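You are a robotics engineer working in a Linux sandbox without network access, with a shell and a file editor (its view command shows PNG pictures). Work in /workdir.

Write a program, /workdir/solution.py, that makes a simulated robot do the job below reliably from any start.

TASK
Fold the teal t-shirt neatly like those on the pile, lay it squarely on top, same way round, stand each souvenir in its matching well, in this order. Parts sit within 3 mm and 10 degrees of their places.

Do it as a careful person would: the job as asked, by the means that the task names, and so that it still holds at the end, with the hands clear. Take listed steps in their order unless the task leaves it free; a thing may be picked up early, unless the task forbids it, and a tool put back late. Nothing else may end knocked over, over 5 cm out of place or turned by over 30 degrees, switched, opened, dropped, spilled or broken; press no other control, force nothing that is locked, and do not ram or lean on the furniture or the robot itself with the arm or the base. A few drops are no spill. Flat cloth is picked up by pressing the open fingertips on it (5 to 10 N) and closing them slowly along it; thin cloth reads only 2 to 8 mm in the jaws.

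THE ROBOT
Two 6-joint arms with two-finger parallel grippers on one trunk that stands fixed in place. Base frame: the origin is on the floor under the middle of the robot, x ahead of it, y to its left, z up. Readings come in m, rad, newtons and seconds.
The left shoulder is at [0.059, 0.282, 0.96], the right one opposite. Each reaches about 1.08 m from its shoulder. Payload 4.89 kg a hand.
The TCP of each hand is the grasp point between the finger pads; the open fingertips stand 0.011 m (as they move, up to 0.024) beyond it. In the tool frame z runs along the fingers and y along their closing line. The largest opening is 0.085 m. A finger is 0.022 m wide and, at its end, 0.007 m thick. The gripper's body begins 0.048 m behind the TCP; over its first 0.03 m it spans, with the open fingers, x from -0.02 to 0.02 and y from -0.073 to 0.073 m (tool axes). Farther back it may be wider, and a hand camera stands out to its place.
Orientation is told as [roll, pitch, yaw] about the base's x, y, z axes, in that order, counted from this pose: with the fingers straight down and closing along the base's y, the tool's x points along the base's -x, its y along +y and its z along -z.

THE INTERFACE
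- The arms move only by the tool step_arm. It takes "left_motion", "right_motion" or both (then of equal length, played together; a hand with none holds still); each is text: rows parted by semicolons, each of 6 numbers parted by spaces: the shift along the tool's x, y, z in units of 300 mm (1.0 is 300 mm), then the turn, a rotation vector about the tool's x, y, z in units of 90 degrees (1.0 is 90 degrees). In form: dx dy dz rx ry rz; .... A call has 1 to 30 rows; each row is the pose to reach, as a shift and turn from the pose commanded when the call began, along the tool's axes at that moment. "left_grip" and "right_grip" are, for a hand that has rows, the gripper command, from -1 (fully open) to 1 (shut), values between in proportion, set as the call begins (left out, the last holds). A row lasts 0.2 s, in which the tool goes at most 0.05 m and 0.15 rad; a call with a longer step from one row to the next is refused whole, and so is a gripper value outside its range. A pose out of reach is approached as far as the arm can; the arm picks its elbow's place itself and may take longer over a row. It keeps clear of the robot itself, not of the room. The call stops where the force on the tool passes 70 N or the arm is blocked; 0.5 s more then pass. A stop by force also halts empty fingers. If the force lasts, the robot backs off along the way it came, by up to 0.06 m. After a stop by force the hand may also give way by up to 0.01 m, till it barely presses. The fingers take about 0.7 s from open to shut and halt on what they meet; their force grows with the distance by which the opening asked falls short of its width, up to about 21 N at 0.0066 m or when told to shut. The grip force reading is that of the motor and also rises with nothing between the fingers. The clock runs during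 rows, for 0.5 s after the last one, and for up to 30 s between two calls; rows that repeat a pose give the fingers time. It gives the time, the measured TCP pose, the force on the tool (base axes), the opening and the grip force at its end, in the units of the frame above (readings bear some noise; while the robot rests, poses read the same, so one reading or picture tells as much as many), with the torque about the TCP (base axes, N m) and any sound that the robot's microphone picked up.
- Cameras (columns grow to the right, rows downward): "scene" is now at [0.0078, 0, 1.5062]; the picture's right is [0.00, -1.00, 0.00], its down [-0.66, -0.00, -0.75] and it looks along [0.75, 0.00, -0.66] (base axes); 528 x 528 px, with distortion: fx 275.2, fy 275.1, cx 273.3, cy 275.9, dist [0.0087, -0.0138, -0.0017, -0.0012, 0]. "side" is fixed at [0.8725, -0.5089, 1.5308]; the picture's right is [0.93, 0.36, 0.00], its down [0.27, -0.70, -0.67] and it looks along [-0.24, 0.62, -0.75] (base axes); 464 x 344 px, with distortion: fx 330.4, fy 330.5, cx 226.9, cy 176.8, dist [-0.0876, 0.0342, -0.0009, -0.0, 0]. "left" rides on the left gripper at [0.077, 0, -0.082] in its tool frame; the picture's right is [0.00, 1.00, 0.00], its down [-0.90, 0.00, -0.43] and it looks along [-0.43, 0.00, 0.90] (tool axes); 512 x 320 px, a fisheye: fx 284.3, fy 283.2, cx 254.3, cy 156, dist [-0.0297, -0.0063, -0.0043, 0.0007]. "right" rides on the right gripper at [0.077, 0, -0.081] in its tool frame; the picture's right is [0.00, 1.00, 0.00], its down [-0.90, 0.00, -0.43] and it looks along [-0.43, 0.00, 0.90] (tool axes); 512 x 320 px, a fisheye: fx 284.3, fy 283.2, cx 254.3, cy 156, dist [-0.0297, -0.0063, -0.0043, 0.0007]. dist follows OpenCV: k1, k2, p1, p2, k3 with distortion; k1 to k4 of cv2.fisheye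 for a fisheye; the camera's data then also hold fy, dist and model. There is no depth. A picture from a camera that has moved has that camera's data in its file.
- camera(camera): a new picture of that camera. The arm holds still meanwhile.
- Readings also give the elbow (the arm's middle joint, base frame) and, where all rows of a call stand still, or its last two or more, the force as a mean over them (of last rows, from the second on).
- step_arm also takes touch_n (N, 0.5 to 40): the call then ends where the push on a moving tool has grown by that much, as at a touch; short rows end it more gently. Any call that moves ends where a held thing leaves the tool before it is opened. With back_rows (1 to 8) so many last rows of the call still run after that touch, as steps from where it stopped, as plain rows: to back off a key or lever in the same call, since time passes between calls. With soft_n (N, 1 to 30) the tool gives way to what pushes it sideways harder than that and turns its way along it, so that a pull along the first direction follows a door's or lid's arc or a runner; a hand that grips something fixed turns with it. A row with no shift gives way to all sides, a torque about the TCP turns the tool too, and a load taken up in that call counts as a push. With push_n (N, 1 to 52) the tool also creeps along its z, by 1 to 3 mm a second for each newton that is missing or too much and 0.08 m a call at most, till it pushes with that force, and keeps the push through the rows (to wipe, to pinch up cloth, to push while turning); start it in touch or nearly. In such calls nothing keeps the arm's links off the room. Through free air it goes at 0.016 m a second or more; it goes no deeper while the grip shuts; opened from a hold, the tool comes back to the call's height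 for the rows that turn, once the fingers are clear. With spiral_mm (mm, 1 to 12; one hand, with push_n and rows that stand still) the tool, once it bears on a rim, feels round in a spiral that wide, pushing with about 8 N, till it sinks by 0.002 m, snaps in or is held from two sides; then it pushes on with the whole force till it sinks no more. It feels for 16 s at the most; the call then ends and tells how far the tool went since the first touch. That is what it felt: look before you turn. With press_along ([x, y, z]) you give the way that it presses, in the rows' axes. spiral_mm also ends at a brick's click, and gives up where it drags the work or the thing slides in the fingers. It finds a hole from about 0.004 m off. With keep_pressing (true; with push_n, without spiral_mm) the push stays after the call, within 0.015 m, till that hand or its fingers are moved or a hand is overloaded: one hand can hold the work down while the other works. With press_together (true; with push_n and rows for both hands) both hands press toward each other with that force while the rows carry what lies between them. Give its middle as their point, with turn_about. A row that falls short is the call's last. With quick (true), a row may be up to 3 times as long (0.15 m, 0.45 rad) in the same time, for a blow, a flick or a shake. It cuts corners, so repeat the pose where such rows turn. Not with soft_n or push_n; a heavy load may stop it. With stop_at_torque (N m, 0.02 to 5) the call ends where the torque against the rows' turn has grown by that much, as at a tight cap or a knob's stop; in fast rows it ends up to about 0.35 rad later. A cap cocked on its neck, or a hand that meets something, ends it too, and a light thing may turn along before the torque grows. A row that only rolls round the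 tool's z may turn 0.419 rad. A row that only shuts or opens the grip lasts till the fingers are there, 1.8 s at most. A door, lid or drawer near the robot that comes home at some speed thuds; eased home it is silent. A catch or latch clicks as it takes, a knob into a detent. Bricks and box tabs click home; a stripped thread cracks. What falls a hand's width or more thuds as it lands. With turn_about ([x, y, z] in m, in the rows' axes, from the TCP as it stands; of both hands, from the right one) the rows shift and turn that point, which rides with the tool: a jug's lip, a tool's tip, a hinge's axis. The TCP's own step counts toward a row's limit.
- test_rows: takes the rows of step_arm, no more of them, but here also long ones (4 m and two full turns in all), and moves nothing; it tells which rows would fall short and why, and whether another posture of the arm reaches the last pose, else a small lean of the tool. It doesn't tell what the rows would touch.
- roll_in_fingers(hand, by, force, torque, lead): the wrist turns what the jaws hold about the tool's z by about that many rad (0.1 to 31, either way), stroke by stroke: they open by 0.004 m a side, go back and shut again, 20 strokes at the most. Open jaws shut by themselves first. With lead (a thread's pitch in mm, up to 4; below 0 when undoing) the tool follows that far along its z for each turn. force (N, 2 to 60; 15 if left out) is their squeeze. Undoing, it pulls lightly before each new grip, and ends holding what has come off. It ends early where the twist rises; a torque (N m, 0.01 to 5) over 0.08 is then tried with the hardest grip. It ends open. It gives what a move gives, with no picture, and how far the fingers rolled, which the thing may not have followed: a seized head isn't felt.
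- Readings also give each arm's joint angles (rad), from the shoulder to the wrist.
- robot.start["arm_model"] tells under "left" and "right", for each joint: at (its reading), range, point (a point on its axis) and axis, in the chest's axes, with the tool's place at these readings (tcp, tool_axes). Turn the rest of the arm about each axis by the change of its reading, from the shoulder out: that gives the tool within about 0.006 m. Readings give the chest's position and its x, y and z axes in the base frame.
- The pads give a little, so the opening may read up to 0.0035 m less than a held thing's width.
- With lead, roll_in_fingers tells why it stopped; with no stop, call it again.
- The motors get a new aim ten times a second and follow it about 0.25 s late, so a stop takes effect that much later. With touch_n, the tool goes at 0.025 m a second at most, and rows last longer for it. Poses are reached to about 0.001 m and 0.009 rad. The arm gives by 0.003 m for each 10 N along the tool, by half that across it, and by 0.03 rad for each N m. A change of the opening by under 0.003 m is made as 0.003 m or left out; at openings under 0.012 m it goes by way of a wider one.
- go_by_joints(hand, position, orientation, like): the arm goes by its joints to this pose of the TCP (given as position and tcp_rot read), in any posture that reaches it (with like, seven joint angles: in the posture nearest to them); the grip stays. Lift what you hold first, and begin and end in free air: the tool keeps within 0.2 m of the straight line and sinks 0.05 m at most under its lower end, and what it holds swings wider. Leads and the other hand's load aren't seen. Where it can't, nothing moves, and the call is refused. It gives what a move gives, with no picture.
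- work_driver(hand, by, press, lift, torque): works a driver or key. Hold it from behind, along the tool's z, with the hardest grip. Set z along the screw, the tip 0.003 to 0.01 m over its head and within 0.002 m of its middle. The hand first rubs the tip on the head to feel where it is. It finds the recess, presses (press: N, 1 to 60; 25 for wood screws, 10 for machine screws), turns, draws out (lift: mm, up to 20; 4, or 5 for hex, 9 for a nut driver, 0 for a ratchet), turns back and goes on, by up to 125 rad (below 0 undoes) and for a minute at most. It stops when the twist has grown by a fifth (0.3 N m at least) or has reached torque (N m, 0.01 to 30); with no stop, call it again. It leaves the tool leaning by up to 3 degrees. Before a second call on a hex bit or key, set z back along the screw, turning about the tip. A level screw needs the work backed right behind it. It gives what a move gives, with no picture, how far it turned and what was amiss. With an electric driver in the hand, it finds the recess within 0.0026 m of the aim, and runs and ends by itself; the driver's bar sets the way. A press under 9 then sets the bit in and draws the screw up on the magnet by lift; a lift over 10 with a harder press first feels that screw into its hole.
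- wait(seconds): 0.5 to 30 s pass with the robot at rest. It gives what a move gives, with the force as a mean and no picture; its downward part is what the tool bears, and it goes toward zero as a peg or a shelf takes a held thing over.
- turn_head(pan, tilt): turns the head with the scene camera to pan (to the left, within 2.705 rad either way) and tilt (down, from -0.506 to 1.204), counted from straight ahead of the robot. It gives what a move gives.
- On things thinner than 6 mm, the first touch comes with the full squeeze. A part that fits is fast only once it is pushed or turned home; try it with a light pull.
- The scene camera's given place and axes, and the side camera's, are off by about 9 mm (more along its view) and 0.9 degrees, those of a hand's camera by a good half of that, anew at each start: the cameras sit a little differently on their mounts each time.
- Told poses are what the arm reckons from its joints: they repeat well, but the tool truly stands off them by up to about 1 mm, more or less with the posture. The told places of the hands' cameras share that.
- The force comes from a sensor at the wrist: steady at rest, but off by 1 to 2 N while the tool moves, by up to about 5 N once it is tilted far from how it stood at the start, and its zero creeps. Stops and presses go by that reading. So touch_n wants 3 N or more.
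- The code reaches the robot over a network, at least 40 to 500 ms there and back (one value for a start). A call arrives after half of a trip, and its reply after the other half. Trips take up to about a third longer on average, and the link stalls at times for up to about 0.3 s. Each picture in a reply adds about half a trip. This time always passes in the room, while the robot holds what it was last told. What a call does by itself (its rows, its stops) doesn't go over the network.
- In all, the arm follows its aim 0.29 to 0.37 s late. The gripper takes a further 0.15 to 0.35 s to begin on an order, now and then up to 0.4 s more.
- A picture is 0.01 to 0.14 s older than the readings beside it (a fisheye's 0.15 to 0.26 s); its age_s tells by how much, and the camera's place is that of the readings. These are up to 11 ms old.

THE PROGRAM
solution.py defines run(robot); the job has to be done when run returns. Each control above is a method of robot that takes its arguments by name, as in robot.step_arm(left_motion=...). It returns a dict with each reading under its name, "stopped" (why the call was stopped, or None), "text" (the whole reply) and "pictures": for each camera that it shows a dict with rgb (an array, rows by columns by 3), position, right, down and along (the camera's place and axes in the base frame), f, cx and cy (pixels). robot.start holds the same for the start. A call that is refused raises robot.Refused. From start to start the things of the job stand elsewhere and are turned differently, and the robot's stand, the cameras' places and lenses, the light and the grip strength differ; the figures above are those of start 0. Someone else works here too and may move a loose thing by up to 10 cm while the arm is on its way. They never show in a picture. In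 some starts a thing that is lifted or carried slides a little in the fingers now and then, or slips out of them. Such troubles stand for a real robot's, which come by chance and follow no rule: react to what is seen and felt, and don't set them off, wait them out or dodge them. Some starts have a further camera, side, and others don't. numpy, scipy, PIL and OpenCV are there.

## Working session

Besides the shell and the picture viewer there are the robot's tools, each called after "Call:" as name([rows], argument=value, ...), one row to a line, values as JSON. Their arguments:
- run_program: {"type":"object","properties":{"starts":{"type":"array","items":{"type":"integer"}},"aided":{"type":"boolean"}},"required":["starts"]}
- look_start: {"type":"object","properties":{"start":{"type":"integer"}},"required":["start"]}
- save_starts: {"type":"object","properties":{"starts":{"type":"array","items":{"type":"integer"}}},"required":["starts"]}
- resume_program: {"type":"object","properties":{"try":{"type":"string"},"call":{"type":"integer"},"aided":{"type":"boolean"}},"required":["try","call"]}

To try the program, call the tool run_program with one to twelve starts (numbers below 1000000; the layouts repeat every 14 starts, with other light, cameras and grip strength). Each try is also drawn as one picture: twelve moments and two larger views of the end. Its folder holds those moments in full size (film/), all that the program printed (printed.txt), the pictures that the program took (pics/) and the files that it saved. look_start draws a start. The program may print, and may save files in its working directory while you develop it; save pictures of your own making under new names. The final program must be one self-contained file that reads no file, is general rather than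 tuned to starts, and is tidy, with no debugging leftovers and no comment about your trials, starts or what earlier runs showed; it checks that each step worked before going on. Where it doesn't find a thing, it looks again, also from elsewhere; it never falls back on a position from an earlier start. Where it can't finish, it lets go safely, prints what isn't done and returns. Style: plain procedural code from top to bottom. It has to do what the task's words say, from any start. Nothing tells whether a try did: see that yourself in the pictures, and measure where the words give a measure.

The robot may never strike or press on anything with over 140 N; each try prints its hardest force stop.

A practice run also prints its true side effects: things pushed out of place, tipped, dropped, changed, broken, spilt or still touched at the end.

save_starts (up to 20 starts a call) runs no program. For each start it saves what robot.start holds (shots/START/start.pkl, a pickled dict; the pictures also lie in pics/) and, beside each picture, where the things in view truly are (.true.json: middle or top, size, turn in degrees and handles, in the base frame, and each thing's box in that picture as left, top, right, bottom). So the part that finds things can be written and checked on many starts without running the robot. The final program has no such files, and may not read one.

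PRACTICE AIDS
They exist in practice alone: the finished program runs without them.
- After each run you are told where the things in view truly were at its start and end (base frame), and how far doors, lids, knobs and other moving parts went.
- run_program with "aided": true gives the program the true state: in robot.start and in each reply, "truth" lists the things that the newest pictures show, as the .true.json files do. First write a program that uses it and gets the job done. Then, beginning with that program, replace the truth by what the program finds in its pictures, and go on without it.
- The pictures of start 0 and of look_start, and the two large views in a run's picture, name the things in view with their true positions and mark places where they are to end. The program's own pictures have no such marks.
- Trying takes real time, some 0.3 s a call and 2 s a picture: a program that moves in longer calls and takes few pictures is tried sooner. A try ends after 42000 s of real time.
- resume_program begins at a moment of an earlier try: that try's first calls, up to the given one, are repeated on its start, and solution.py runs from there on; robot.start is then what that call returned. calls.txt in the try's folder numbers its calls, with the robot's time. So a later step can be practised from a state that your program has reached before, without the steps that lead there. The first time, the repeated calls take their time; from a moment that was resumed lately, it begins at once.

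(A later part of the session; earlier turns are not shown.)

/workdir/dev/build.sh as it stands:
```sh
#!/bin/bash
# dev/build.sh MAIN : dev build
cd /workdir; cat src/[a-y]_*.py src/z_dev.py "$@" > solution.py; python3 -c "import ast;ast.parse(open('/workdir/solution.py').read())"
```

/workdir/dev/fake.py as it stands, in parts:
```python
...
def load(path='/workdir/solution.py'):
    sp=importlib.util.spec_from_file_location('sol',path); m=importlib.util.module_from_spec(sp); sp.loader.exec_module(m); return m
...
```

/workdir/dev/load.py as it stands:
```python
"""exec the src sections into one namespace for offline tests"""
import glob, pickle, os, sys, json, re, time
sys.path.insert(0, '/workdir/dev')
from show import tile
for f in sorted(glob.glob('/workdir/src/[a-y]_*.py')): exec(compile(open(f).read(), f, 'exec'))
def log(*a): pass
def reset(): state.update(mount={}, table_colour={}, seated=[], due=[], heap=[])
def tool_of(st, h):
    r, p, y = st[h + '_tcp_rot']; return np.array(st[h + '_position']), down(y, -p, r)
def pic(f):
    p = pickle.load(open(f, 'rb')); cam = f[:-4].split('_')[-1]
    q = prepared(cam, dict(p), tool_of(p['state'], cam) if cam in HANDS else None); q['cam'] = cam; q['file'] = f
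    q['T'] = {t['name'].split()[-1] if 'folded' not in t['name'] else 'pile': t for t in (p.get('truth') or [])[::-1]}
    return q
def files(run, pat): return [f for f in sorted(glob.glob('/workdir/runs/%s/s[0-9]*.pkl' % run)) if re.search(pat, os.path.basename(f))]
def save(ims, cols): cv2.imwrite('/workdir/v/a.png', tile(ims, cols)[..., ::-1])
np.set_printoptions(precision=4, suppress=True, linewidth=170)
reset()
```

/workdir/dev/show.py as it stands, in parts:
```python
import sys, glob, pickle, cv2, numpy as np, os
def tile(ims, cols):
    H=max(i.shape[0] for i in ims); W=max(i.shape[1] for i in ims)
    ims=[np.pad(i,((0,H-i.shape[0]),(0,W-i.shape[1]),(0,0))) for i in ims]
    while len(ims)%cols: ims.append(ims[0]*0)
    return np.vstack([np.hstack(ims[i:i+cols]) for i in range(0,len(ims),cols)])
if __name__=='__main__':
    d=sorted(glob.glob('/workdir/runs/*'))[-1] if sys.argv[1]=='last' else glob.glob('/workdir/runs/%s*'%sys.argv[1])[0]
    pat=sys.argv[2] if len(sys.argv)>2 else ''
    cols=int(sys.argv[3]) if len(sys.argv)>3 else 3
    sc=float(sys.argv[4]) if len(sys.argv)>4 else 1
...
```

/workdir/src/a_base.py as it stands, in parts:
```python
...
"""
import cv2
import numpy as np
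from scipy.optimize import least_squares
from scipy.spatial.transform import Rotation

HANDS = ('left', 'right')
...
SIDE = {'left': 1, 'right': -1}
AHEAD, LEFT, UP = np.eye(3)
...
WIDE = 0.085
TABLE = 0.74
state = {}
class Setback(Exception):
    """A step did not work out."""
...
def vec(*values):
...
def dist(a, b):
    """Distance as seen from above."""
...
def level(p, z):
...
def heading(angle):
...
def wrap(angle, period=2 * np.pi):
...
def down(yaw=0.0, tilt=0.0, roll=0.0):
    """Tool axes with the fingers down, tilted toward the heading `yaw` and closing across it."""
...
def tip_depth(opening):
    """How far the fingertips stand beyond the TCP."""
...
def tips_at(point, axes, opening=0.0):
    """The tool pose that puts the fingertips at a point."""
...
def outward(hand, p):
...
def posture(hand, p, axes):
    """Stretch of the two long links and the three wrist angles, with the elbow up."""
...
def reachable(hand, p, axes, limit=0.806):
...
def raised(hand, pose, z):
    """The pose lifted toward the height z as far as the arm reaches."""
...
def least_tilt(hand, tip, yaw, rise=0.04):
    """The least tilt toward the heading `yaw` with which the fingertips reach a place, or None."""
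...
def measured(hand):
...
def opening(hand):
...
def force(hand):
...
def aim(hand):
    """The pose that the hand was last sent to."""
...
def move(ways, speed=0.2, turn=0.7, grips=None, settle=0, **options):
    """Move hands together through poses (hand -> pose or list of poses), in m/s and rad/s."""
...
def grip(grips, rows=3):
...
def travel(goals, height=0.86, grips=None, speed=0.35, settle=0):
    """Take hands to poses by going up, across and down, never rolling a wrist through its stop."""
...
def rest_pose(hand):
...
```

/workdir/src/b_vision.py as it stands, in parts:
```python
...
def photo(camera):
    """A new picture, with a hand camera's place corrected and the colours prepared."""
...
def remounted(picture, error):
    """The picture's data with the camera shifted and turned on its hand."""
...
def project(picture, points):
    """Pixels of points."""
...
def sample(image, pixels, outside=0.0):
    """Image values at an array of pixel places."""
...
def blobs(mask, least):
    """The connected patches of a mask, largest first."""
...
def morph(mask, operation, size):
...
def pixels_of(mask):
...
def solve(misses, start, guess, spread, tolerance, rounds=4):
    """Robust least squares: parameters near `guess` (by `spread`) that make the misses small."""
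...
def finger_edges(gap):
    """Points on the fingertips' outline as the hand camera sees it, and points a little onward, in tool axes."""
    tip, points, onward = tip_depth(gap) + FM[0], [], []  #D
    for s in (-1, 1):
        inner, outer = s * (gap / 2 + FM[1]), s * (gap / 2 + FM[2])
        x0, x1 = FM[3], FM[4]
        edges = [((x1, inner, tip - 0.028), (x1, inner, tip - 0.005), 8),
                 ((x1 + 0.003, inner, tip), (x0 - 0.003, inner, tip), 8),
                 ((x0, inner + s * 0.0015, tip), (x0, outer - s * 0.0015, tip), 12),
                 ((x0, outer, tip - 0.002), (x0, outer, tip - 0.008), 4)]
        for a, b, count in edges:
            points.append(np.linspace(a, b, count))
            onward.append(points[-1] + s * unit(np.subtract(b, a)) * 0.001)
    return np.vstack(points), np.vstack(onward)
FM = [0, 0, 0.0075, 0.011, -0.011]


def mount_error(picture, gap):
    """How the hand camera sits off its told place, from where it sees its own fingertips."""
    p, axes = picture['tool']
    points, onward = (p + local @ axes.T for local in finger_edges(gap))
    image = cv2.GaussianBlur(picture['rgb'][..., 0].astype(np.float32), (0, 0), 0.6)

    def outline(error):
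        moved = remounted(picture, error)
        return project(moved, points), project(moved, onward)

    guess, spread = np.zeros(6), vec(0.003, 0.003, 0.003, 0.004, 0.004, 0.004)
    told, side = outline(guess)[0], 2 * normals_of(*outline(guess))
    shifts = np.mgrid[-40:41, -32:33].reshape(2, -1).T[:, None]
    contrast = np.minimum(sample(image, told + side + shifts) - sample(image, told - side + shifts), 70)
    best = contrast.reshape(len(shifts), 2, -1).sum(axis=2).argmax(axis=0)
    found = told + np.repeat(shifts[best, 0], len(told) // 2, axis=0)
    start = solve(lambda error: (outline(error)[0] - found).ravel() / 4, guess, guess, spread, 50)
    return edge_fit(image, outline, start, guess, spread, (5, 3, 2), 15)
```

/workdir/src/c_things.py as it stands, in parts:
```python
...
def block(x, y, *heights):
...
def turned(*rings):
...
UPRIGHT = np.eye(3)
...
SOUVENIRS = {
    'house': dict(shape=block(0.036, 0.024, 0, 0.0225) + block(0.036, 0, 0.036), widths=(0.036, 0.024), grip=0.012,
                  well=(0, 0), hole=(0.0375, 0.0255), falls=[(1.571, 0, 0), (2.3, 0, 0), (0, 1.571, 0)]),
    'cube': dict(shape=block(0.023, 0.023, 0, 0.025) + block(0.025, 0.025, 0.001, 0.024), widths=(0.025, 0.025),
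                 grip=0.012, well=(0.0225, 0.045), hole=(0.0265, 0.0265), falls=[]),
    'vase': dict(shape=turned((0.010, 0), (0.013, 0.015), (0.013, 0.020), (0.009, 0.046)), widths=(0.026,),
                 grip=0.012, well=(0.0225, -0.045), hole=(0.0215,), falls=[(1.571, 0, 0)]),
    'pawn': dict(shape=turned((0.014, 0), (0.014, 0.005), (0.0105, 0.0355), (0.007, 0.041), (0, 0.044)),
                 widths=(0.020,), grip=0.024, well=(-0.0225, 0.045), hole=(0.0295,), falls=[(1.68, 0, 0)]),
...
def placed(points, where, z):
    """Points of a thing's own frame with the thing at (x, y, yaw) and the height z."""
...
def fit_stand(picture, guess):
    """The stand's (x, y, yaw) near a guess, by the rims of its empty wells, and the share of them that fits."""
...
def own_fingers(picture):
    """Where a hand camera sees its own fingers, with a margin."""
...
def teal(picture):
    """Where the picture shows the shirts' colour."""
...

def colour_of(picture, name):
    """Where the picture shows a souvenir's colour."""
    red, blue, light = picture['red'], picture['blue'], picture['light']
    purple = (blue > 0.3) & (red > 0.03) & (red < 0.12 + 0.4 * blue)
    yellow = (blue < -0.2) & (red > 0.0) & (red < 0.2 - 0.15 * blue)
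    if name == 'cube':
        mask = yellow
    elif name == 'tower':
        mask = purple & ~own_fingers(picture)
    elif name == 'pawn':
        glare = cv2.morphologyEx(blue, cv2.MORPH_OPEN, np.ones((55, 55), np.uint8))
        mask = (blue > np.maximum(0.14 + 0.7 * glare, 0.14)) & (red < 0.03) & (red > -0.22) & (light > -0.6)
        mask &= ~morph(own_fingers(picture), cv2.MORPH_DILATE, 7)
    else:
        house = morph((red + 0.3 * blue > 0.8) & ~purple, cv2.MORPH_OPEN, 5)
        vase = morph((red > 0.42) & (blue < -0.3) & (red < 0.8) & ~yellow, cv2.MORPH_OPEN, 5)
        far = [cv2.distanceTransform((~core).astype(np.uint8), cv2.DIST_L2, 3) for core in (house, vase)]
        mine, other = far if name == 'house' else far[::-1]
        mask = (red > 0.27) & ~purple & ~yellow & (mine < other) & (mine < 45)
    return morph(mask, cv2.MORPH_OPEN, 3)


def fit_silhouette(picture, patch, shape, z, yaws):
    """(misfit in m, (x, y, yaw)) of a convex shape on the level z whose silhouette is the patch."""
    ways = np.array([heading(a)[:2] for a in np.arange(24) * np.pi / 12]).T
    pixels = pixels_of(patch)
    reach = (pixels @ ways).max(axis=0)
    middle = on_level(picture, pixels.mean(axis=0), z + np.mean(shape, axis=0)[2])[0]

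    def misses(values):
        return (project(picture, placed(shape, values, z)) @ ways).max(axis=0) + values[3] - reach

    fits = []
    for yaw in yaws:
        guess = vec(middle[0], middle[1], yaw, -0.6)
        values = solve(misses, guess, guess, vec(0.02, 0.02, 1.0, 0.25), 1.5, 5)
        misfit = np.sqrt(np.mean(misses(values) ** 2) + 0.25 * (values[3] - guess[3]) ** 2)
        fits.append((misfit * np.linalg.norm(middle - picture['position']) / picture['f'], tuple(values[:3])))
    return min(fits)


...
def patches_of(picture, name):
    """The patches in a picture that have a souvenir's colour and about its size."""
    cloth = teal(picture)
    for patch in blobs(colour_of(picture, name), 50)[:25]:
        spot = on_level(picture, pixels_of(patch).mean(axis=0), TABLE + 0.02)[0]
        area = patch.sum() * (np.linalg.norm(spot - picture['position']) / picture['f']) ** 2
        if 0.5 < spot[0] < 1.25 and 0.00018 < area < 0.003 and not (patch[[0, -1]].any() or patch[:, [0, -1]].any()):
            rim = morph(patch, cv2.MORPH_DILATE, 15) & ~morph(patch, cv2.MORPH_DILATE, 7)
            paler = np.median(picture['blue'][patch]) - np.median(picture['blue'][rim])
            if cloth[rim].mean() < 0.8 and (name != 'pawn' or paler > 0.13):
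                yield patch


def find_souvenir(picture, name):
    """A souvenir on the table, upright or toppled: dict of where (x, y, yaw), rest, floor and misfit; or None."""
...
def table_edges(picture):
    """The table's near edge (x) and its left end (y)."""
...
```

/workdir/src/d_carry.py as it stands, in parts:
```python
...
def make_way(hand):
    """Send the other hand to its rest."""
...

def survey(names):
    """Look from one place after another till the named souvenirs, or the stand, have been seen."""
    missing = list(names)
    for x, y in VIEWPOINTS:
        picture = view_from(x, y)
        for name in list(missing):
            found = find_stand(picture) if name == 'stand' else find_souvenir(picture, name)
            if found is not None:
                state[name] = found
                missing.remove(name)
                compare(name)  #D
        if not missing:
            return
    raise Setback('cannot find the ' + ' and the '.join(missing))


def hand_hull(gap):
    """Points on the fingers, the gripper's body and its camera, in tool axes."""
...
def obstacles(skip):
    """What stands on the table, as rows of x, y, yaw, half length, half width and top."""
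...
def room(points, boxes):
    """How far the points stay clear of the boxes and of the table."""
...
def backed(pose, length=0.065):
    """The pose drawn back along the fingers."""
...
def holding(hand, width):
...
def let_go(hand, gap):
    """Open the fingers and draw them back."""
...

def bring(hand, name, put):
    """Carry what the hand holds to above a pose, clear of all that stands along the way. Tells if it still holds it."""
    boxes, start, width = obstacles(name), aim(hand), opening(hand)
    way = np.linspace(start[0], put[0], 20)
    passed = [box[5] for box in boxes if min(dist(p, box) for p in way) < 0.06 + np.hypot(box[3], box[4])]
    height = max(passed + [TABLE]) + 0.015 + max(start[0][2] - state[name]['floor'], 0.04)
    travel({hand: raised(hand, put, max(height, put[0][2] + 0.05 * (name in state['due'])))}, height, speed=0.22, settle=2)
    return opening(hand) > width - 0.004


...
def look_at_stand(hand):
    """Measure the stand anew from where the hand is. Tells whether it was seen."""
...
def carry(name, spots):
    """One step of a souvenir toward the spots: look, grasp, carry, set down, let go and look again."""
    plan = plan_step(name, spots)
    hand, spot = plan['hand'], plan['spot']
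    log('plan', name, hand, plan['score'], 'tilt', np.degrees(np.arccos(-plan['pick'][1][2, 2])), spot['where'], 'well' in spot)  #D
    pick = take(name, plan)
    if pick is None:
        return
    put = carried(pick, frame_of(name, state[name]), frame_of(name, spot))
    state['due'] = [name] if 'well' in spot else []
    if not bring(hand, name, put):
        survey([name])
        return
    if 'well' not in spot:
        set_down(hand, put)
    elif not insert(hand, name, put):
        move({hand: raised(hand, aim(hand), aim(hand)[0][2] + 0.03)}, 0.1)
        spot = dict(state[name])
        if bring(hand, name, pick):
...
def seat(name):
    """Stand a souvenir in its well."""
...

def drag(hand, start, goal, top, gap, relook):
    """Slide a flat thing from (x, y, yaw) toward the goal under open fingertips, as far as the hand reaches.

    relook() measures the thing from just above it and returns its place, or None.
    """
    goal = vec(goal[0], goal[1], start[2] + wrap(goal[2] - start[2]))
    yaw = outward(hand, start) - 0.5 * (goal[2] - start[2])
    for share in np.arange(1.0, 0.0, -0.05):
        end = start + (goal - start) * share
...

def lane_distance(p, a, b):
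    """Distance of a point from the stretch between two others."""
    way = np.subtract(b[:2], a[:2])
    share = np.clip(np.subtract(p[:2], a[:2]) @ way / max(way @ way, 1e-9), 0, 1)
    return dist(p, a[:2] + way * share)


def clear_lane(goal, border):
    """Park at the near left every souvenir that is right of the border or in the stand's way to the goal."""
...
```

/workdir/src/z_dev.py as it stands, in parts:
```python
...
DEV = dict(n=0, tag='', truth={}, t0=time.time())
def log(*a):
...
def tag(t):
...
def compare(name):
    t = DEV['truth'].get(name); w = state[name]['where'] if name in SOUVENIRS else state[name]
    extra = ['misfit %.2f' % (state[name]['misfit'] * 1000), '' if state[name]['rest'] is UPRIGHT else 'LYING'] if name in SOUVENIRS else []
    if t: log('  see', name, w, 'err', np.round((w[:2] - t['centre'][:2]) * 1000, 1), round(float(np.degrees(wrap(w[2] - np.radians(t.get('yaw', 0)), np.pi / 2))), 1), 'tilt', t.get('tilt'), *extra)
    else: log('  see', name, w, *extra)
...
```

View /workdir/v/a.png

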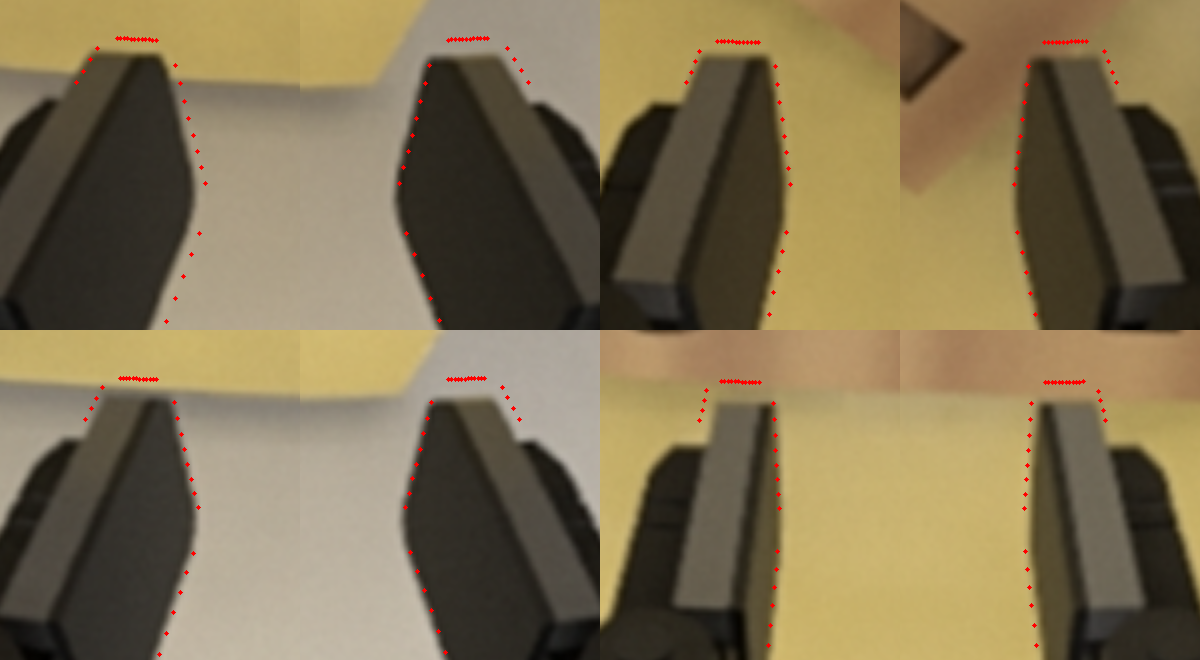

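```bash
cd /workdir; python3 - <<'EOF'
import re
s=open('src/b_vision.py').read()
a=s.index("    tip, points, onward = tip_depth(gap) + FM[0]"); b=s.index("        edges = [((x1, inner")
s=s[:a]+"""    tip, x0, x1, points, onward = tip_depth(gap) + 0.0012, 0.0081, -0.0119, [], []
    for s in (-1, 1):
        inner, outer = s * (gap / 2 + 0.0003), s * (gap / 2 + 0.008)
"""+s[b:]
s=s.replace("FM = [0, 0, 0.0075, 0.011, -0.011]\n","")
s=s.replace("vec(0.003, 0.003, 0.003, 0.004, 0.004, 0.004)","vec(0.004, 0.004, 0.004, 0.004, 0.004, 0.004)")
open('src/b_vision.py','w').write(s)
EOF
cat > dev/t16.py <<'EOF'
exec(open('/workdir/dev/load.py').read())
M = pickle.load(open('/workdir/v/mounts.pkl', 'rb'))
for s in range(12):
    reset()
    p = pic(files('010_start%d' % s, 'calib_left')[0]); e, ok = mount_error(p, p['state']['left_grip_width'])
    r = pic(files('010_start%d' % s, 'calib_right')[0]); e2, ok2 = mount_error(r, r['state']['right_grip_width'])
    errs = []
    for f in files('010_start%d' % s, 'survey_left|s00[579]_multi|s011_multi')[-5:]:
        p = pic(f); q = remounted(p, e); w, sh = fit_stand(q, M[s][6:9])
        errs.append(np.round((p['tool'][1].T @ level(w - M[s][6:9], 0))[:2] * 1000, 1).tolist() if sh > 0.7 else None)
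    print(s, '%.2f %.2f' % (ok.mean(), ok2.mean()), np.round((e - M[s][:6]) * 1000, 1), errs)
EOF
python3 dev/t16.py
```

```text
0 1.00 0.94 [-1.4  0.8  1.5  1.5  1.3 -2.7] [[0.4, 1.1], [1.1, -0.4], [-0.5, 0.7], [-0.6, 0.8], [-0.6, 0.7]]
1 1.00 1.00 [-0.9  0.   0.7  0.1 -0.7 -2.8] [[-0.8, 0.8], [-0.9, 0.2], [-0.8, 0.3], [-0.9, 0.2], [-1.0, 0.2]]
2 1.00 1.00 [-0.1  0.4  0.2  3.5 -3.6  4.1] [[-2.2, -2.1], [-0.8, -0.5], [-0.9, -0.6], [-0.8, -0.6], [-1.2, -0.8]]
3 1.00 0.97 [-0.5 -1.3 -1.2 -4.5  7.  -5.4] [[2.8, 2.1], [0.5, 0.0], [0.6, 0.0], [0.7, 0.1], [1.4, 0.4]]
4 1.00 0.88 [-0.9  0.7  2.1 10.2 -6.6  1. ] [[-3.2, -2.9], [-2.5, -3.2], [-1.6, -1.2], [-1.6, -1.3], [-1.5, -1.1]]
5 0.98 1.00 [-0.8  0.8  1.2 -0.6 -3.2  0.6] [[-1.7, 0.8], [-0.9, 0.7], [-1.0, 0.9], [-1.0, 0.8], [-1.4, 0.9]]
6 1.00 1.00 [-0.3  0.2  0.7  4.2 -0.3 -5.3] [[-0.4, 0.4], [-0.3, 0.1], [0.0, -0.2], [0.0, -0.2], [-0.2, -0.6]]
7 0.89 1.00 [ 0.3  0.  -1.6 -1.1  0.8 -2.9] [[-0.7, 0.9], [-0.4, -0.0], [0.1, 0.4], [-0.0, 0.4], [-0.1, 0.3]]
8 1.00 1.00 [ 0.1  0.2  2.1  1.6 -8.2 -7. ] [[-3.4, 1.0], [-1.2, 0.7], [-1.0, 0.3], [-0.9, 0.4], [-1.1, 0.5]]
9 1.00 1.00 [ 0.2 -1.7  0.4 -1.7 -1.4 -2.9] [[0.1, -0.4], [-0.0, -1.2], [0.1, -1.0], [0.3, -1.1], [-0.3, -1.1]]
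10 1.00 0.98 [-0.5  0.1 -0.3  3.7  8.1  1.3] [[4.0, -1.2], [3.1, -2.3], [1.1, -0.5], [1.3, -0.7], [1.3, -0.9]]
11 1.00 0.97 [-1.7  1.   0.3  1.2 13.2 -2.3] [None, [1.5, 1.2], [1.4, 0.8], [1.5, 0.8], [2.7, 0.9]]
```

```bash
cd /workdir; cat > dev/t17.py <<'EOF'
exec(open('/workdir/dev/load.py').read())
ims = []; n = miss = 0
for s in range(12):
    reset(); fs = files('010_start%d' % s, '_left|_right')
    for h in HANDS:
        p = pic(files('010_start%d' % s, 'calib_' + h)[0]); state['mount'][h] = mount_error(p, p['state'][h + '_grip_width'])[0]
    last = None
    for f in fs:
        p = pic(f); T = p['T'].get('pawn')
        if not T or np.linalg.norm(np.array(T['centre']) - p['tool'][0]) > 0.13: continue
        c = project(p, T['centre'])
        if not (150 < c[0] < 360 and 60 < c[1] < 200): continue
        if last is not None and np.linalg.norm(p['tool'][0] - last) < 0.003: continue
        last = p['tool'][0]
        r = find_souvenir(p, 'pawn'); n += 1
        bad = r is None or r['misfit'] > 0.001
        print(s, os.path.basename(f), None if r is None else (np.round((r['where'][:2] - T['centre'][:2]) * 1000, 1).tolist(), round(r['misfit'] * 1000, 2), r['rest'] is UPRIGHT))
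        if bad:
            c = c.astype(int); sl = np.s_[c[1] - 60:c[1] + 60, c[0] - 75:c[0] + 75]
            g = lambda a, lo, hi: np.repeat(np.clip((a[sl] - lo) / (hi - lo) * 255, 0, 255).astype(np.uint8)[..., None], 3, 2)
            ims += [cv2.resize(i, None, fx=2, fy=2) for i in (p['rgb'][sl], g(p['blue'], 0, 0.8), g(p['light'], -0.6, 0.3), g(colour_of(p, 'pawn') * 1.0, 0, 1))]
save(ims[:20], 4)
EOF
python3 dev/t17.py
```

```text
0 s020_park_left.pkl None
0 s031_park_left.pkl ([-0.0, -3.4], np.float64(0.46), True)
1 s022_park_left.pkl None
2 s019_park_left.pkl ([0.1, -2.3], np.float64(0.52), True)
2 s020_park_left.pkl ([-0.6, -2.8], np.float64(1.53), True)
3 s019_park_left.pkl ([-0.5, -1.1], np.float64(0.69), True)
3 s020_park_left.pkl None
4 s021_park_left.pkl ([-2.3, -2.0], np.float64(0.44), True)
4 s022_park_left.pkl None
5 s015_park_left.pkl None
5 s030_park_left.pkl None
5 s032_park_left.pkl None
5 s037_park_left.pkl ([0.2, -2.9], np.float64(1.98), True)
6 s015_park_left.pkl ([-0.9, -2.6], np.float64(0.44), True)
6 s019_park_left.pkl ([-0.2, -2.1], np.float64(0.44), True)
6 s020_park_left.pkl None
7 s019_park_left.pkl ([1.9, 0.6], np.float64(0.47), True)
7 s020_park_left.pkl ([2.1, -0.3], np.float64(0.43), True)
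8 s018_park_left.pkl ([0.6, -0.8], np.float64(0.39), True)
8 s019_park_left.pkl None
9 s018_park_left.pkl ([1.2, -0.3], np.float64(0.45), True)
9 s019_park_left.pkl ([1.8, 0.4], np.float64(0.4), True)
10 s020_park_left.pkl ([0.5, 0.6], np.float64(0.57), True)
10 s021_park_left.pkl ([-0.6, 0.6], np.float64(1.52), True)
11 s019_park_left.pkl None
11 s038_park_left.pkl ([-0.6, 0.0], np.float64(1.32), True)
11 s040_park_left.pkl None
```

View /workdir/v/a.png

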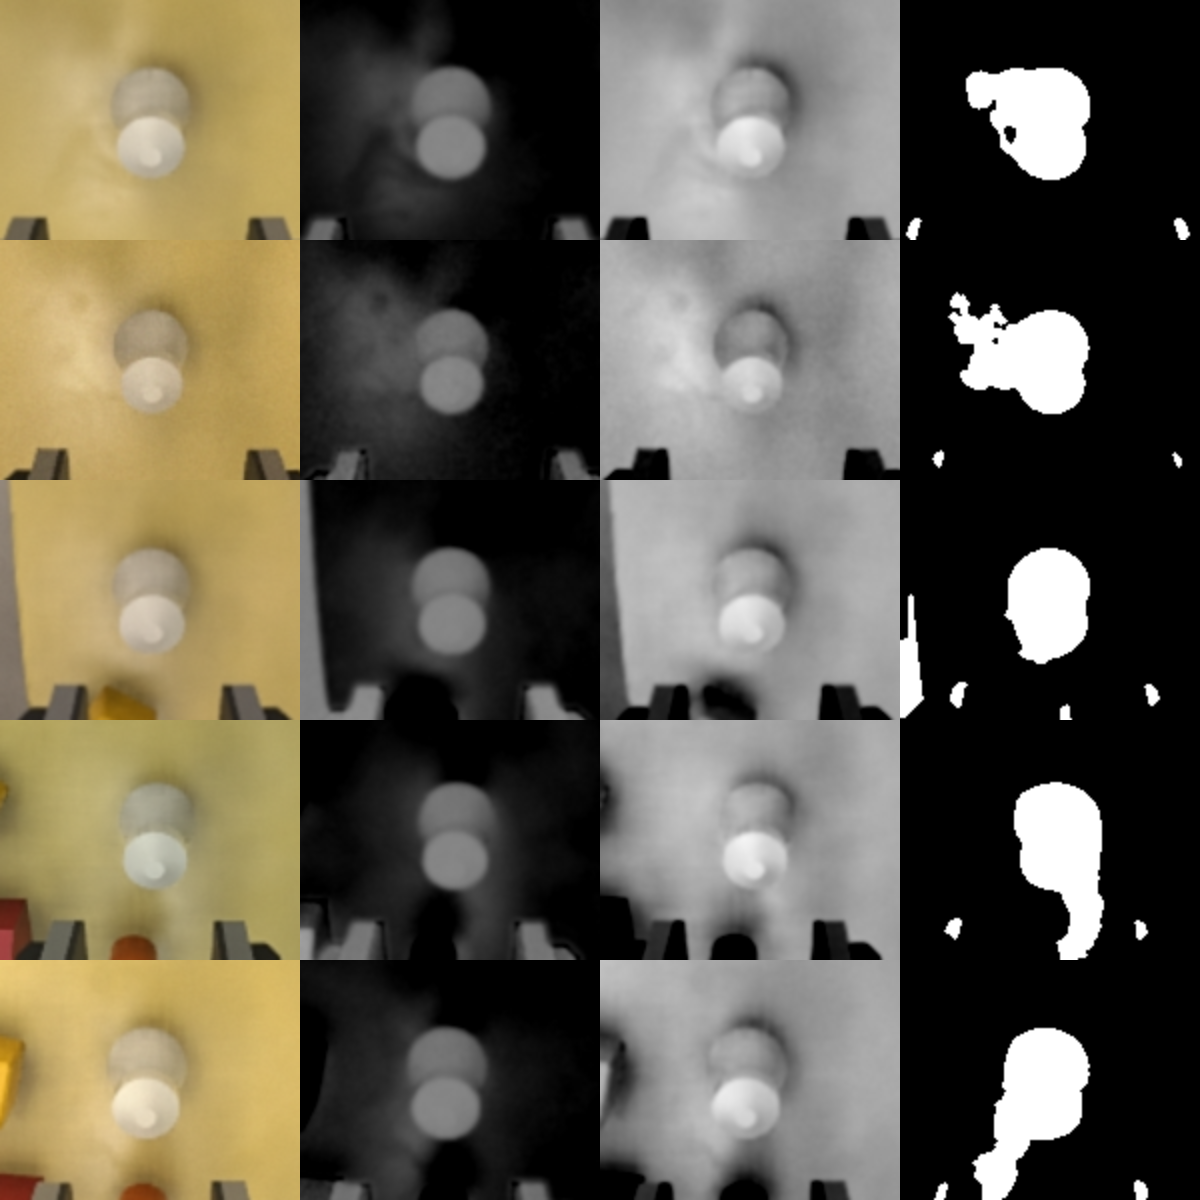

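```bash
cd /workdir; python3 - <<'EOF'
s=open('src/c_things.py').read()
a=s.index("def colour_of("); b=s.index("def fit_silhouette")
s=s[:a]+'''def masks_of(picture, name):
    """Where the picture shows a souvenir's colour; for the white pawn at several levels, to part it from glare."""
    red, blue, light = picture['red'], picture['blue'], picture['light']
    purple = (blue > 0.3) & (red > 0.03) & (red < 0.12 + 0.4 * blue)
    yellow = (blue < -0.2) & (red > 0.0) & (red < 0.2 - 0.15 * blue)
    if name == 'cube':
        return [yellow]
    if name == 'tower':
        return [purple & ~own_fingers(picture)]
    if name == 'pawn':
        grey = (red < 0.03) & (red > -0.22) & (light > -0.6) & ~morph(own_fingers(picture), cv2.MORPH_DILATE, 7)
        return [grey & (blue > least) for least in (0.15, 0.2, 0.24, 0.28, 0.32)]
    house = morph((red + 0.3 * blue > 0.8) & ~purple, cv2.MORPH_OPEN, 5)
    vase = morph((red > 0.42) & (blue < -0.3) & (red < 0.8) & ~yellow, cv2.MORPH_OPEN, 5)
    far = [cv2.distanceTransform((~core).astype(np.uint8), cv2.DIST_L2, 3) for core in (house, vase)]
    mine, other = far if name == 'house' else far[::-1]
    return [(red > 0.27) & ~purple & ~yellow & (mine < other) & (mine < 45)]


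'''+s[b:]
s=s.replace("""    for patch in blobs(colour_of(picture, name), 50)[:25]:
""","""    for patch in (p for mask in masks_of(picture, name) for p in blobs(morph(mask, cv2.MORPH_OPEN, 3), 50)[:20]):
""")
open('src/c_things.py','w').write(s)
EOF
cat > dev/t17.py <<'EOF'
exec(open('/workdir/dev/load.py').read())
M = pickle.load(open('/workdir/v/mounts.pkl', 'rb')); E = {n: [] for n in SOUVENIRS}; t0 = time.time(); C = []
for s in range(12):
    reset(); fs = files('010_start%d' % s, 'park_left'); state['mount']['left'] = M[s][:6]
    last = None
    for f in fs:
        p = pic(f)
        if last is not None and np.linalg.norm(p['tool'][0] - last) < 0.003: continue
        last = p['tool'][0]
        for name in SOUVENIRS:
            T = p['T'].get(name)
            if not T: continue
            l = p['tool'][1].T @ (np.array(T['centre']) - p['tool'][0])
            if np.hypot(l[0], l[1]) > 0.012 or l[2] > 0.11: continue
            r = find_souvenir(p, name)
            if r is None or r['rest'] is not UPRIGHT: print('miss', s, name, os.path.basename(f), r is None); continue
            e = p['tool'][1].T @ level(r['where'][:2] - T['centre'][:2], 0)
            E[name].append((e[0] * 1000, e[1] * 1000, r['misfit'] * 1000, np.degrees(wrap(r['where'][2] - np.radians(T['yaw']), np.pi / 2))))
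for n, e in E.items(): print(n, len(e), 'mean', np.round(np.mean(e, 0), 2), 'sd', np.round(np.std(e, 0), 2), 'max misfit', np.round(np.max(e, 0)[2], 2))
print(time.time() - t0)
EOF
python3 dev/t17.py
```

```text
house 20 mean [-0.7  -0.22  0.28  0.28] sd [0.63 0.67 0.04 0.66] max misfit 0.35
cube 23 mean [-0.39  0.07  0.47  0.19] sd [0.61 0.68 0.08 1.17] max misfit 0.66
vase 24 mean [-0.95  0.09  0.41 -5.97] sd [ 0.78  0.81  0.03 24.1 ] max misfit 0.45
pawn 52 mean [-1.81 -0.41  0.32 -1.12] sd [ 0.63  0.72  0.11 30.26] max misfit 0.81
tower 20 mean [-0.8   0.21  0.42  0.29] sd [0.44 0.87 0.06 1.51] max misfit 0.56
3.885430097579956
```

```bash
cd /workdir; cat > dev/t18.py <<'EOF'
exec(open('/workdir/dev/load.py').read())
M = pickle.load(open('/workdir/v/mounts.pkl', 'rb')); D = {n: [] for n in SOUVENIRS}
ways = np.array([heading(a)[:2] for a in np.arange(24) * np.pi / 12]).T
for s in range(12):
    reset(); state['mount']['left'] = M[s][:6]; last = None
    for f in files('010_start%d' % s, '(park|multi|slide)_left'):
        p = pic(f)
        if last is not None and np.linalg.norm(p['tool'][0] - last) < 0.003: continue
        last = p['tool'][0]
        for name in SOUVENIRS:
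            T = p['T'].get(name)
            if not T or np.linalg.norm(np.array(T['centre']) - p['position']) > 0.26: continue
            W = vec(*T['centre'][:2], np.radians(T['yaw']))
            fits = [(fit_silhouette(p, pa, SOUVENIRS[name]['shape'], TABLE, [W[2]]), pa) for pa in patches_of(p, name)]
            if not fits: continue
            (m, w), pa = min(fits, key=lambda x: x[0][0])
            if m < 0.0007 and dist(w, W) < 0.005: D[name].append(({k: p[k] for k in ('position', 'axes', 'dist', 'model', 'f', 'fy', 'cx', 'cy')}, (pixels_of(pa) @ ways).max(axis=0), W))
models = dict(
  pawn=(lambda v: turned((v[0], 0), (v[0], v[1]), (v[2], v[3]), (v[4], v[5]), (0, v[6])), [0.014, 0.005, 0.0105, 0.0355, 0.007, 0.041, 0.044]),
  vase=(lambda v: turned((v[0], 0), (v[1], v[2]), (v[1], v[3]), (v[4], v[5])), [0.01, 0.013, 0.015, 0.02, 0.009, 0.046]),
  house=(lambda v: block(v[0], v[1], 0, v[2]) + block(v[0], 0, v[3]), [0.036, 0.024, 0.0225, 0.036]),
  tower=(lambda v: block(v[0], v[0], 0, v[1]) + block(0, 0, v[2]), [0.016, 0.04, 0.054]),
  cube=(lambda v: block(v[0], v[0], 0, v[1]), [0.025, 0.025]))
for n, (mk, g) in models.items():
    def misses(v): return np.concatenate([(project(p, placed(mk(v), W + [v[-2] * 0, 0, 0], TABLE + v[-2])) @ ways).max(axis=0) + v[-1] - r for p, r, W in D[n]])
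    g = np.array(g + [0, -0.6]); v = solve(misses, g, g, np.r_[np.ones(len(g) - 1) * 0.001, 0.2], 2, 6)
    print(n, len(D[n]), np.round(v * 1000, 1), np.std(misses(g)).round(2), np.std(misses(v)).round(2))
EOF
python3 dev/t18.py
```

```text
pawn 66 [  13.2    5.3   10.5   37.1    6.3   40.3   44.     1.6 -516.8] 2.02 1.23
vase 44 [   9.5   12.3   18.4   21.4    9.9   45.7    0.3 -708.8] 1.68 1.26
house 55 [  35.6   23.3   22.8   34.4    1.5 -478.8] 1.29 1.09
tower 35 [  15.    40.    52.1    2.  -520.3] 1.62 1.35
cube 49 [23.5 23.   1.7 85.2] 1.35 1.28
```

```bash
cd /workdir; python3 - <<'EOF'
s=open('src/c_things.py').read()
s=s.replace("turned((0.014, 0), (0.014, 0.005), (0.0105, 0.0355), (0.007, 0.041), (0, 0.044))","turned((0.0135, 0), (0.0135, 0.005), (0.0105, 0.037), (0.006, 0.0405), (0, 0.044))")
s=s.replace("placed(shape, values, z)) @ ways).max(axis=0) + values[3] - reach","placed(shape, values, z + 0.0014)) @ ways).max(axis=0) + values[3] - reach")
open('src/c_things.py','w').write(s)
EOF
python3 dev/t17.py
```

```text
house 20 mean [-0.04 -0.22  0.31  0.35] sd [0.68 0.66 0.05 0.73] max misfit 0.39
cube 23 mean [0.29 0.06 0.51 0.39] sd [0.59 0.68 0.09 0.94] max misfit 0.73
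vase 24 mean [-0.23  0.08  0.42 -6.25] sd [ 0.79  0.82  0.03 23.66] max misfit 0.47
pawn 52 mean [-0.47 -0.44  0.27  2.66] sd [ 0.65  0.72  0.11 30.31] max misfit 0.82
tower 20 mean [-0.07  0.21  0.47  0.15] sd [0.57 0.88 0.06 1.35] max misfit 0.61
3.9435579776763916
```

```bash
cd /workdir; python3 - <<'EOF'
s=open('src/d_carry.py').read()
a=s.index("def drag(hand, start, goal"); b=s.index("def lane_distance")
s=s[:a]+'''def stand_grasp(where, end, yaw, tilt):
    """The tool pose with one finger in the stand's middle well and the other beyond one of its ends."""
    tip = placed(vec(0, end * 0.0425, 0), where, TABLE + 0.0085 + 0.011 * abs(np.sin(tilt)))
    return tips_at(tip, down(where[2] + yaw, tilt), 0.06)


def plan_slide(goal):
    """The hand and the grasp that slide the stand farthest toward the goal, and how far that is."""
    here, boxes, plans = state['stand'], obstacles('stand'), []
    for hand, end, yaw, tilt in product(HANDS, (-1, 1), (0, np.pi), (0, 0.15, -0.15, 0.3, -0.3, 0.45, -0.45)):
        share = -0.1
        for trial in np.linspace(0, 1, 11):
            p, axes = stand_grasp(here + (goal - here) * trial, end, yaw, tilt)
            if not reachable(hand, p + UP * 0.02, axes) or room(p + hand_hull(0.072) @ axes.T, boxes) < 0.003:
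                break
            share = trial
        if share > 0:
            roll = posture(hand, *stand_grasp(here, end, yaw, tilt))[3]
            plans.append((10 * share - abs(tilt) - 0.1 * abs(roll), hand, (end, yaw, tilt), share))
    if not plans:
        raise Setback('cannot reach the stand')
    return max(plans)[1:]


def slide_stand(goal, tolerance):
    """Slide the stand to (x, y, yaw)."""
    for _ in range(6):
        planned = state['stand']
        goal = vec(goal[0], goal[1], planned[2] + wrap(goal[2] - planned[2]))
        if dist(planned, goal) < tolerance and abs(goal[2] - planned[2]) < 10 * tolerance:
            return
        hand, grasp, share = plan_slide(goal)
        log('slide', hand, grasp, share)  #D
        make_way(hand)
        travel({hand: backed(stand_grasp(planned, *grasp), 0.08)}, 0.86, {hand: 0.072}, settle=2)
        if look_at_stand(hand) and dist(state['stand'], planned) < 0.015:
            pick, end = stand_grasp(state['stand'], *grasp), planned + (goal - planned) * share
            move({hand: [backed(pick, 0.04), backed(pick, 0.012)]}, 0.15)
            if move({hand: pick}, 0.025, touch_n=5):
                grip({hand: 0.0})
                log('stand held', opening(hand), force(hand))  #D
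                if holding(hand, 0.059):
                    move({hand: stand_grasp(end, *grasp)}, 0.15, 0.5)
                    state['stand'] = end
            let_go(hand, 0.072)
        if not look_at_stand(hand):
            survey(['stand'])
    raise Setback('the stand will not slide')


'''+s[b:]
s=s.replace('''def bring(hand, name, put):
    """Carry what the hand holds to above a pose, clear of all that stands along the way. Tells if it still holds it."""''','''def bring(hand, name, put, above=0.0):
    """Carry what the hand holds to above a pose, clear of all that stands along the way. Tells if it still holds it."""''')
s=s.replace("put[0][2] + 0.05 * (name in state['due'])","put[0][2] + above")
s=s.replace("""    state['due'] = [name] if 'well' in spot else []
    if not bring(hand, name, put):""","""    if not bring(hand, name, put, 0.065 * ('well' in spot)):""")
s=s.replace("np.degrees(np.arccos(-plan['pick'][1][2, 2]))","np.degrees(np.arccos(min(1, -plan['pick'][1][2, 2])))")
s=s.replace('''def survey(names):''','''def looking_at(hand, point, height, yaw=None):
    """The steepest pose from which a hand's camera, so high over a point, sees it clear of the fingers."""
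    yaw = outward(hand, point) if yaw is None else yaw
    for lean in np.arange(0.2, 1.2, 0.05):
        axes = down(yaw, lean - 0.3)
        pose = point + (UP - heading(yaw) * np.tan(lean)) * height - axes @ vec(0.077, 0, -0.082), axes
        if reachable(hand, *pose):
            break
    return pose


def survey(names):''')
open('src/d_carry.py','w').write(s)
s=open('src/a_base.py').read()
s=s.replace("import cv2\nimport numpy as np\nfrom scipy.optimize import least_squares\n","from itertools import product\n\nimport cv2\nimport numpy as np\n")
open('src/a_base.py','w').write(s)
EOF
cat > src/e_pile.py <<'EOF'

# ---------------------------------------------------------------- the pile

# A folded shirt from its fold to its collar and across. The pile's yaw is the way that the collars point.
FOLDED, PILE_TOP = (0.244, 0.215), TABLE + 0.041


def rectangle(size, *heights):
    """Points round a rectangle's edge at each of the heights."""
    steps = np.linspace(-0.5, 0.5, 5)
    return [(x * size[0], y * size[1], z) for z in heights for x, y in product(steps, steps) if max(abs(x), abs(y)) == 0.5]


def find_pile(picture, top):
    """The pile's (x, y, yaw), or None. The print lies toward the fold."""
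    cloth, fits = teal(picture), []
    for patch in blobs(morph(cloth, cv2.MORPH_OPEN, 5), 2500)[:3]:
        yaws = np.arange(4) * np.pi / 4
        fits.append((*fit_silhouette(picture, patch, rectangle(FOLDED, 0.005, top - TABLE - 0.004), TABLE, yaws),))
    log('pile fits', [(round(f[0], 4), np.round(f[1], 3).tolist()) for f in fits])  #D
    misfit, where = min(fits, default=(1, None))
    if misfit > 0.007:
        return None
    along, across = np.mgrid[-0.11:0.11:0.004, -0.08:0.08:0.004]
    printed = 1 - sample(cloth, project(picture, placed(np.stack([along, across, 0 * along], -1), where, top)))
    return vec(*where) + vec(0, 0, np.pi * ((printed * along).sum() > 0))


def look_at_pile(top=PILE_TOP):
    """Measure the pile from above its last known place, or else look for it along the table."""
    places = [state['pile']] * ('pile' in state) + [(0.82, -0.6), (0.82, -0.35), (0.82, -0.8), (0.8, -0.1)]
    make_way('right')
    for place in places:
        for _ in range(3):
            travel({'right': looking_at('right', level(place, top), 0.38)}, 0.95, {'right': WIDE}, settle=2)
            where = find_pile(photo('right'), top)
            if where is None:
                break
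            state['pile'] = where
            compare('pile')  #D
            if dist(where, place) < 0.07:
                return where
            place = where
    raise Setback('cannot find the pile')


def drag_pile(goal):
    """Draw the bare pile toward (x, y, yaw) under the right hand's open fingertips."""
    start = state['pile']
    turn = wrap(goal[2] - start[2])
    yaw = outward('right', start) - 0.5 * turn
    tilt = max(least_tilt('right', level(p, PILE_TOP), yaw + a, 0.01) or 0 for p, a in ((start, 0), (goal, turn)))
    first, last = (tips_at(level(p, PILE_TOP + 0.011 * np.sin(tilt)), down(yaw + a, tilt), WIDE)
                   for p, a in ((start, 0), (goal, turn)))
    travel({'right': (first[0] + UP * 0.012, first[1])}, 0.86, {'right': WIDE})
    if not move({'right': (first[0] - UP * 0.012, first[1])}, 0.025, touch_n=5):
        rise = measured('right')[0][2] - first[0][2]
        log('drag', start, goal, 'rise', rise, force('right'))  #D
        move({'right': (last[0] + UP * rise, last[1])}, 0.12, 0.4, push_n=6, press_along=list(first[1].T @ -UP))
        log('dragged', measured('right')[0] - last[0], force('right'))  #D
        state['pile'] = goal
    move({'right': raised('right', aim('right'), 0.83)})


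def shove(face, length, turn, slack):
    """Tool poses that push the pile from behind along its own heading `face`, turning it on the way; or None.

    Two open fingertips bear on the lowest shirt, off the middle when they are to turn it.
    """
    here, half = state['pile'], FOLDED[face % 2] / 2 - slack
    yaw, aside = here[2] + face * np.pi / 2, -0.05 * np.sign(turn) * (abs(turn) > 0.07)
    for lean, flip in product((0.45, 0.35, 0.25, 0.15), (0, np.pi)):
        poses, middle = [], level(here, TABLE + 0.005 + 0.011 * np.sin(lean))
        for k, back in enumerate([0.03] + [0] * 5):
            share = max(k - 1, 0) / 4
            middle = middle + heading(yaw + turn * (share - 0.125)) * length / 4 * (k > 1)
            way = yaw + turn * share
            tip = middle - heading(way) * (half + back + 0.011 * np.cos(lean)) + heading(way + np.pi / 2) * aside
            poses.append(tips_at(tip, down(way + flip, lean * np.cos(flip)), WIDE))
        if all(reachable('right', p + UP * 0.02, axes) for p, axes in poses):
            return poses
    return None


def push_pile(goal, top):
    """Push the pile to (x, y, yaw) by its sides, without touching what lies on it."""
    slack = np.zeros(4)
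    for _ in range(10):
        here = state['pile']
        turn = wrap(goal[2] - here[2])
        left = [(goal - here)[:2] @ heading(goal[2] + face * np.pi / 2)[:2] for face in range(4)]
        faces = [face for face in (1, 3, 0, 2) if left[face] > (0.04 if abs(turn) > 0.07 else 0.01)]
        for face in faces or [int(np.argmax(left))] * (abs(turn) > 0.07):
            length = min(max(left[face], 0.04), 0.3 * abs(turn)) if abs(turn) > 0.07 else left[face]
            length -= 0.012 * (length > 0.05 and abs(turn) <= 0.07 and slack[face] == 0)
            poses = shove(face, length, np.clip(turn, -length / 0.3, length / 0.3), slack[face])
            if poses:
                break
        else:
            break
        log('shove', face, length, turn, slack, 'left', np.array(left))  #D
        travel({'right': poses[0]}, 0.87, {'right': WIDE})
        move({'right': poses[1:]}, 0.1, 0.4)
        log('shoved', force('right'))  #D
        move({'right': backed(aim('right'), 0.03)})
        way = heading(here[2] + face * np.pi / 2 + np.clip(turn, -length / 0.3, length / 0.3) / 2)
        state['pile'] = here + way * length
        short = length - (look_at_pile(top) - here)[:2] @ way[:2]
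        slack[face] += np.clip(short, -0.015, 0.015) if abs(turn) <= 0.07 else 0
    return dist(state['pile'], goal) < 0.03 and abs(wrap(goal[2] - state['pile'][2])) < 0.2
EOF
python3 - <<'EOF'
s=open('/workdir/src/z_dev.py').read()
s=s.replace("    if t: log('  see'","    if t and name == 'pile': t = max([x for x in DEV['last'] if 'folded' in x['name']] or [t], key=lambda x: x['centre'][2])\n    if t: log('  see'")
open('/workdir/src/z_dev.py','w').write(s)
EOF
cat > dev/main_rigid.py <<'EOF'

def run(robot):
    state.update(robot=robot, reading=robot.start, mount={}, table_colour={}, seated=[], heap=[])
    state['aim'] = {hand: measured(hand) for hand in HANDS}
    try: job()
    except Exception as e:
        log(traceback.format_exc()); print('FAILED', repr(e))
def job():
    tag('calib')
    move({h: (vec(0.66, 0.3 * SIDE[h], 1.08), down(0, 0.5)) for h in HANDS}, 0.35, 1.3, settle=2)
    for h in HANDS:
        e, ok = mount_error(photo(h), opening(h)); state['mount'][h] = e; log(h, e, ok.mean())
    state['near'], state['left'] = table_edges(photo('scene')); log('edges scene', state['near'], state['left'])
    tag('pile')
    try:
        home = look_at_pile().copy()
        goal = vec(0.75, home[1] - 0.12 if home[1] > -0.66 else home[1], home[2] + 0.45 * (1 if home[2] < 0.15 else -1))
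        drag_pile(goal); look_at_pile(); log('drag error', state['pile'] - goal)
        tag('pileback'); log('back', push_pile(home, PILE_TOP), state['pile'] - home)
    except Setback as e: log('PILE FAILED', e)
    tag('survey'); survey(list(SOUVENIRS) + ['stand'])
    home = state['stand'].copy(); goal = vec(0.93, max(0.355, home[1]), home[2])
    tag('park'); clear_lane(goal, 0.29)
    tag('slide'); slide_stand(goal, 0.02)
    tag('back'); slide_stand(home, 0.006)
    for name in SOUVENIRS:
        tag('seat-' + name)
        try: seat(name)
        except Setback as e: print(e); log(e)
    travel({h: rest_pose(h) for h in HANDS}, 0.9)
    print('seated', state['seated'], state['reading']['t'])
EOF
dev/build.sh dev/main_rigid.py; cat dev/fake.py | head -70 | cut -c1-200
```

```text
"""Kinematic stand-in for the robot: checks rows and reach only."""
import sys, pickle, json, numpy as np, importlib.util, os
from scipy.spatial.transform import Rotation as Ro
def load(path='/workdir/solution.py'):
    sp=importlib.util.spec_from_file_location('sol',path); m=importlib.util.module_from_spec(sp); sp.loader.exec_module(m); return m
class Fake:
    class Refused(Exception): pass
    def __init__(s,m,k):
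        s.m=m; s.start=pickle.load(open(f'/workdir/shots/{k}/start.pkl','rb')); s.start['truth']=json.load(open(f'/workdir/shots/{k}/pics/000_scene.true.json'))['things']
        s.r=dict(s.start); s.r['text']=''; s.pose={h:(np.array(s.start[h+'_position']),m.rotm(s.start[h+'_tcp_rot'])) for h in('left','right')}; s.bad=[]
    def step_arm(s,**kw):
        r=dict(s.r); n=0
        for h in('left','right'):
            if h+'_motion' not in kw: continue
            rows=np.array([[float(x) for x in row.split()] for row in kw[h+'_motion'].split(';')]); n=len(rows); assert n<=30
            p0,R0=s.pose[h]; last=(p0,R0); k=3 if kw.get('quick') else 1
            for row in rows:
                p=p0+R0@row[:3]*0.3; R=R0@Ro.from_rotvec(row[3:]*np.pi/2).as_matrix()
                assert np.linalg.norm(p-last[0])<=0.0501*k and Ro.from_matrix(last[1].T@R).magnitude()<=0.1501*k,(h,row)
                last=(p,R); d,q=s.m.ik(h,p,R)
                if d>0.8165 or abs(q[5])>3.04 or not 0.1<q[4]<3.0 or not -1.15<q[3]<4.76: s.bad.append((round(r['t'],1),h,np.round(p,3).tolist(),round(d,3),np.round(q,2).tolist()))
            s.pose[h]=last; r[h+'_position']=last[0].tolist(); r[h+'_tcp_rot']=Ro.from_matrix(last[1]@s.m.R0).as_euler('xyz').tolist()
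            if h+'_grip' in kw: r[h+'_grip_width']=max(0.003,(1-kw[h+'_grip'])/2*0.085)
        r['t']=r['t']+n*0.2+0.7; s.r=r; return r
    def turn_head(s,**k): return s.r
    def camera(s,camera): return dict(pictures=s.start['pictures'],truth=s.start['truth'])
```

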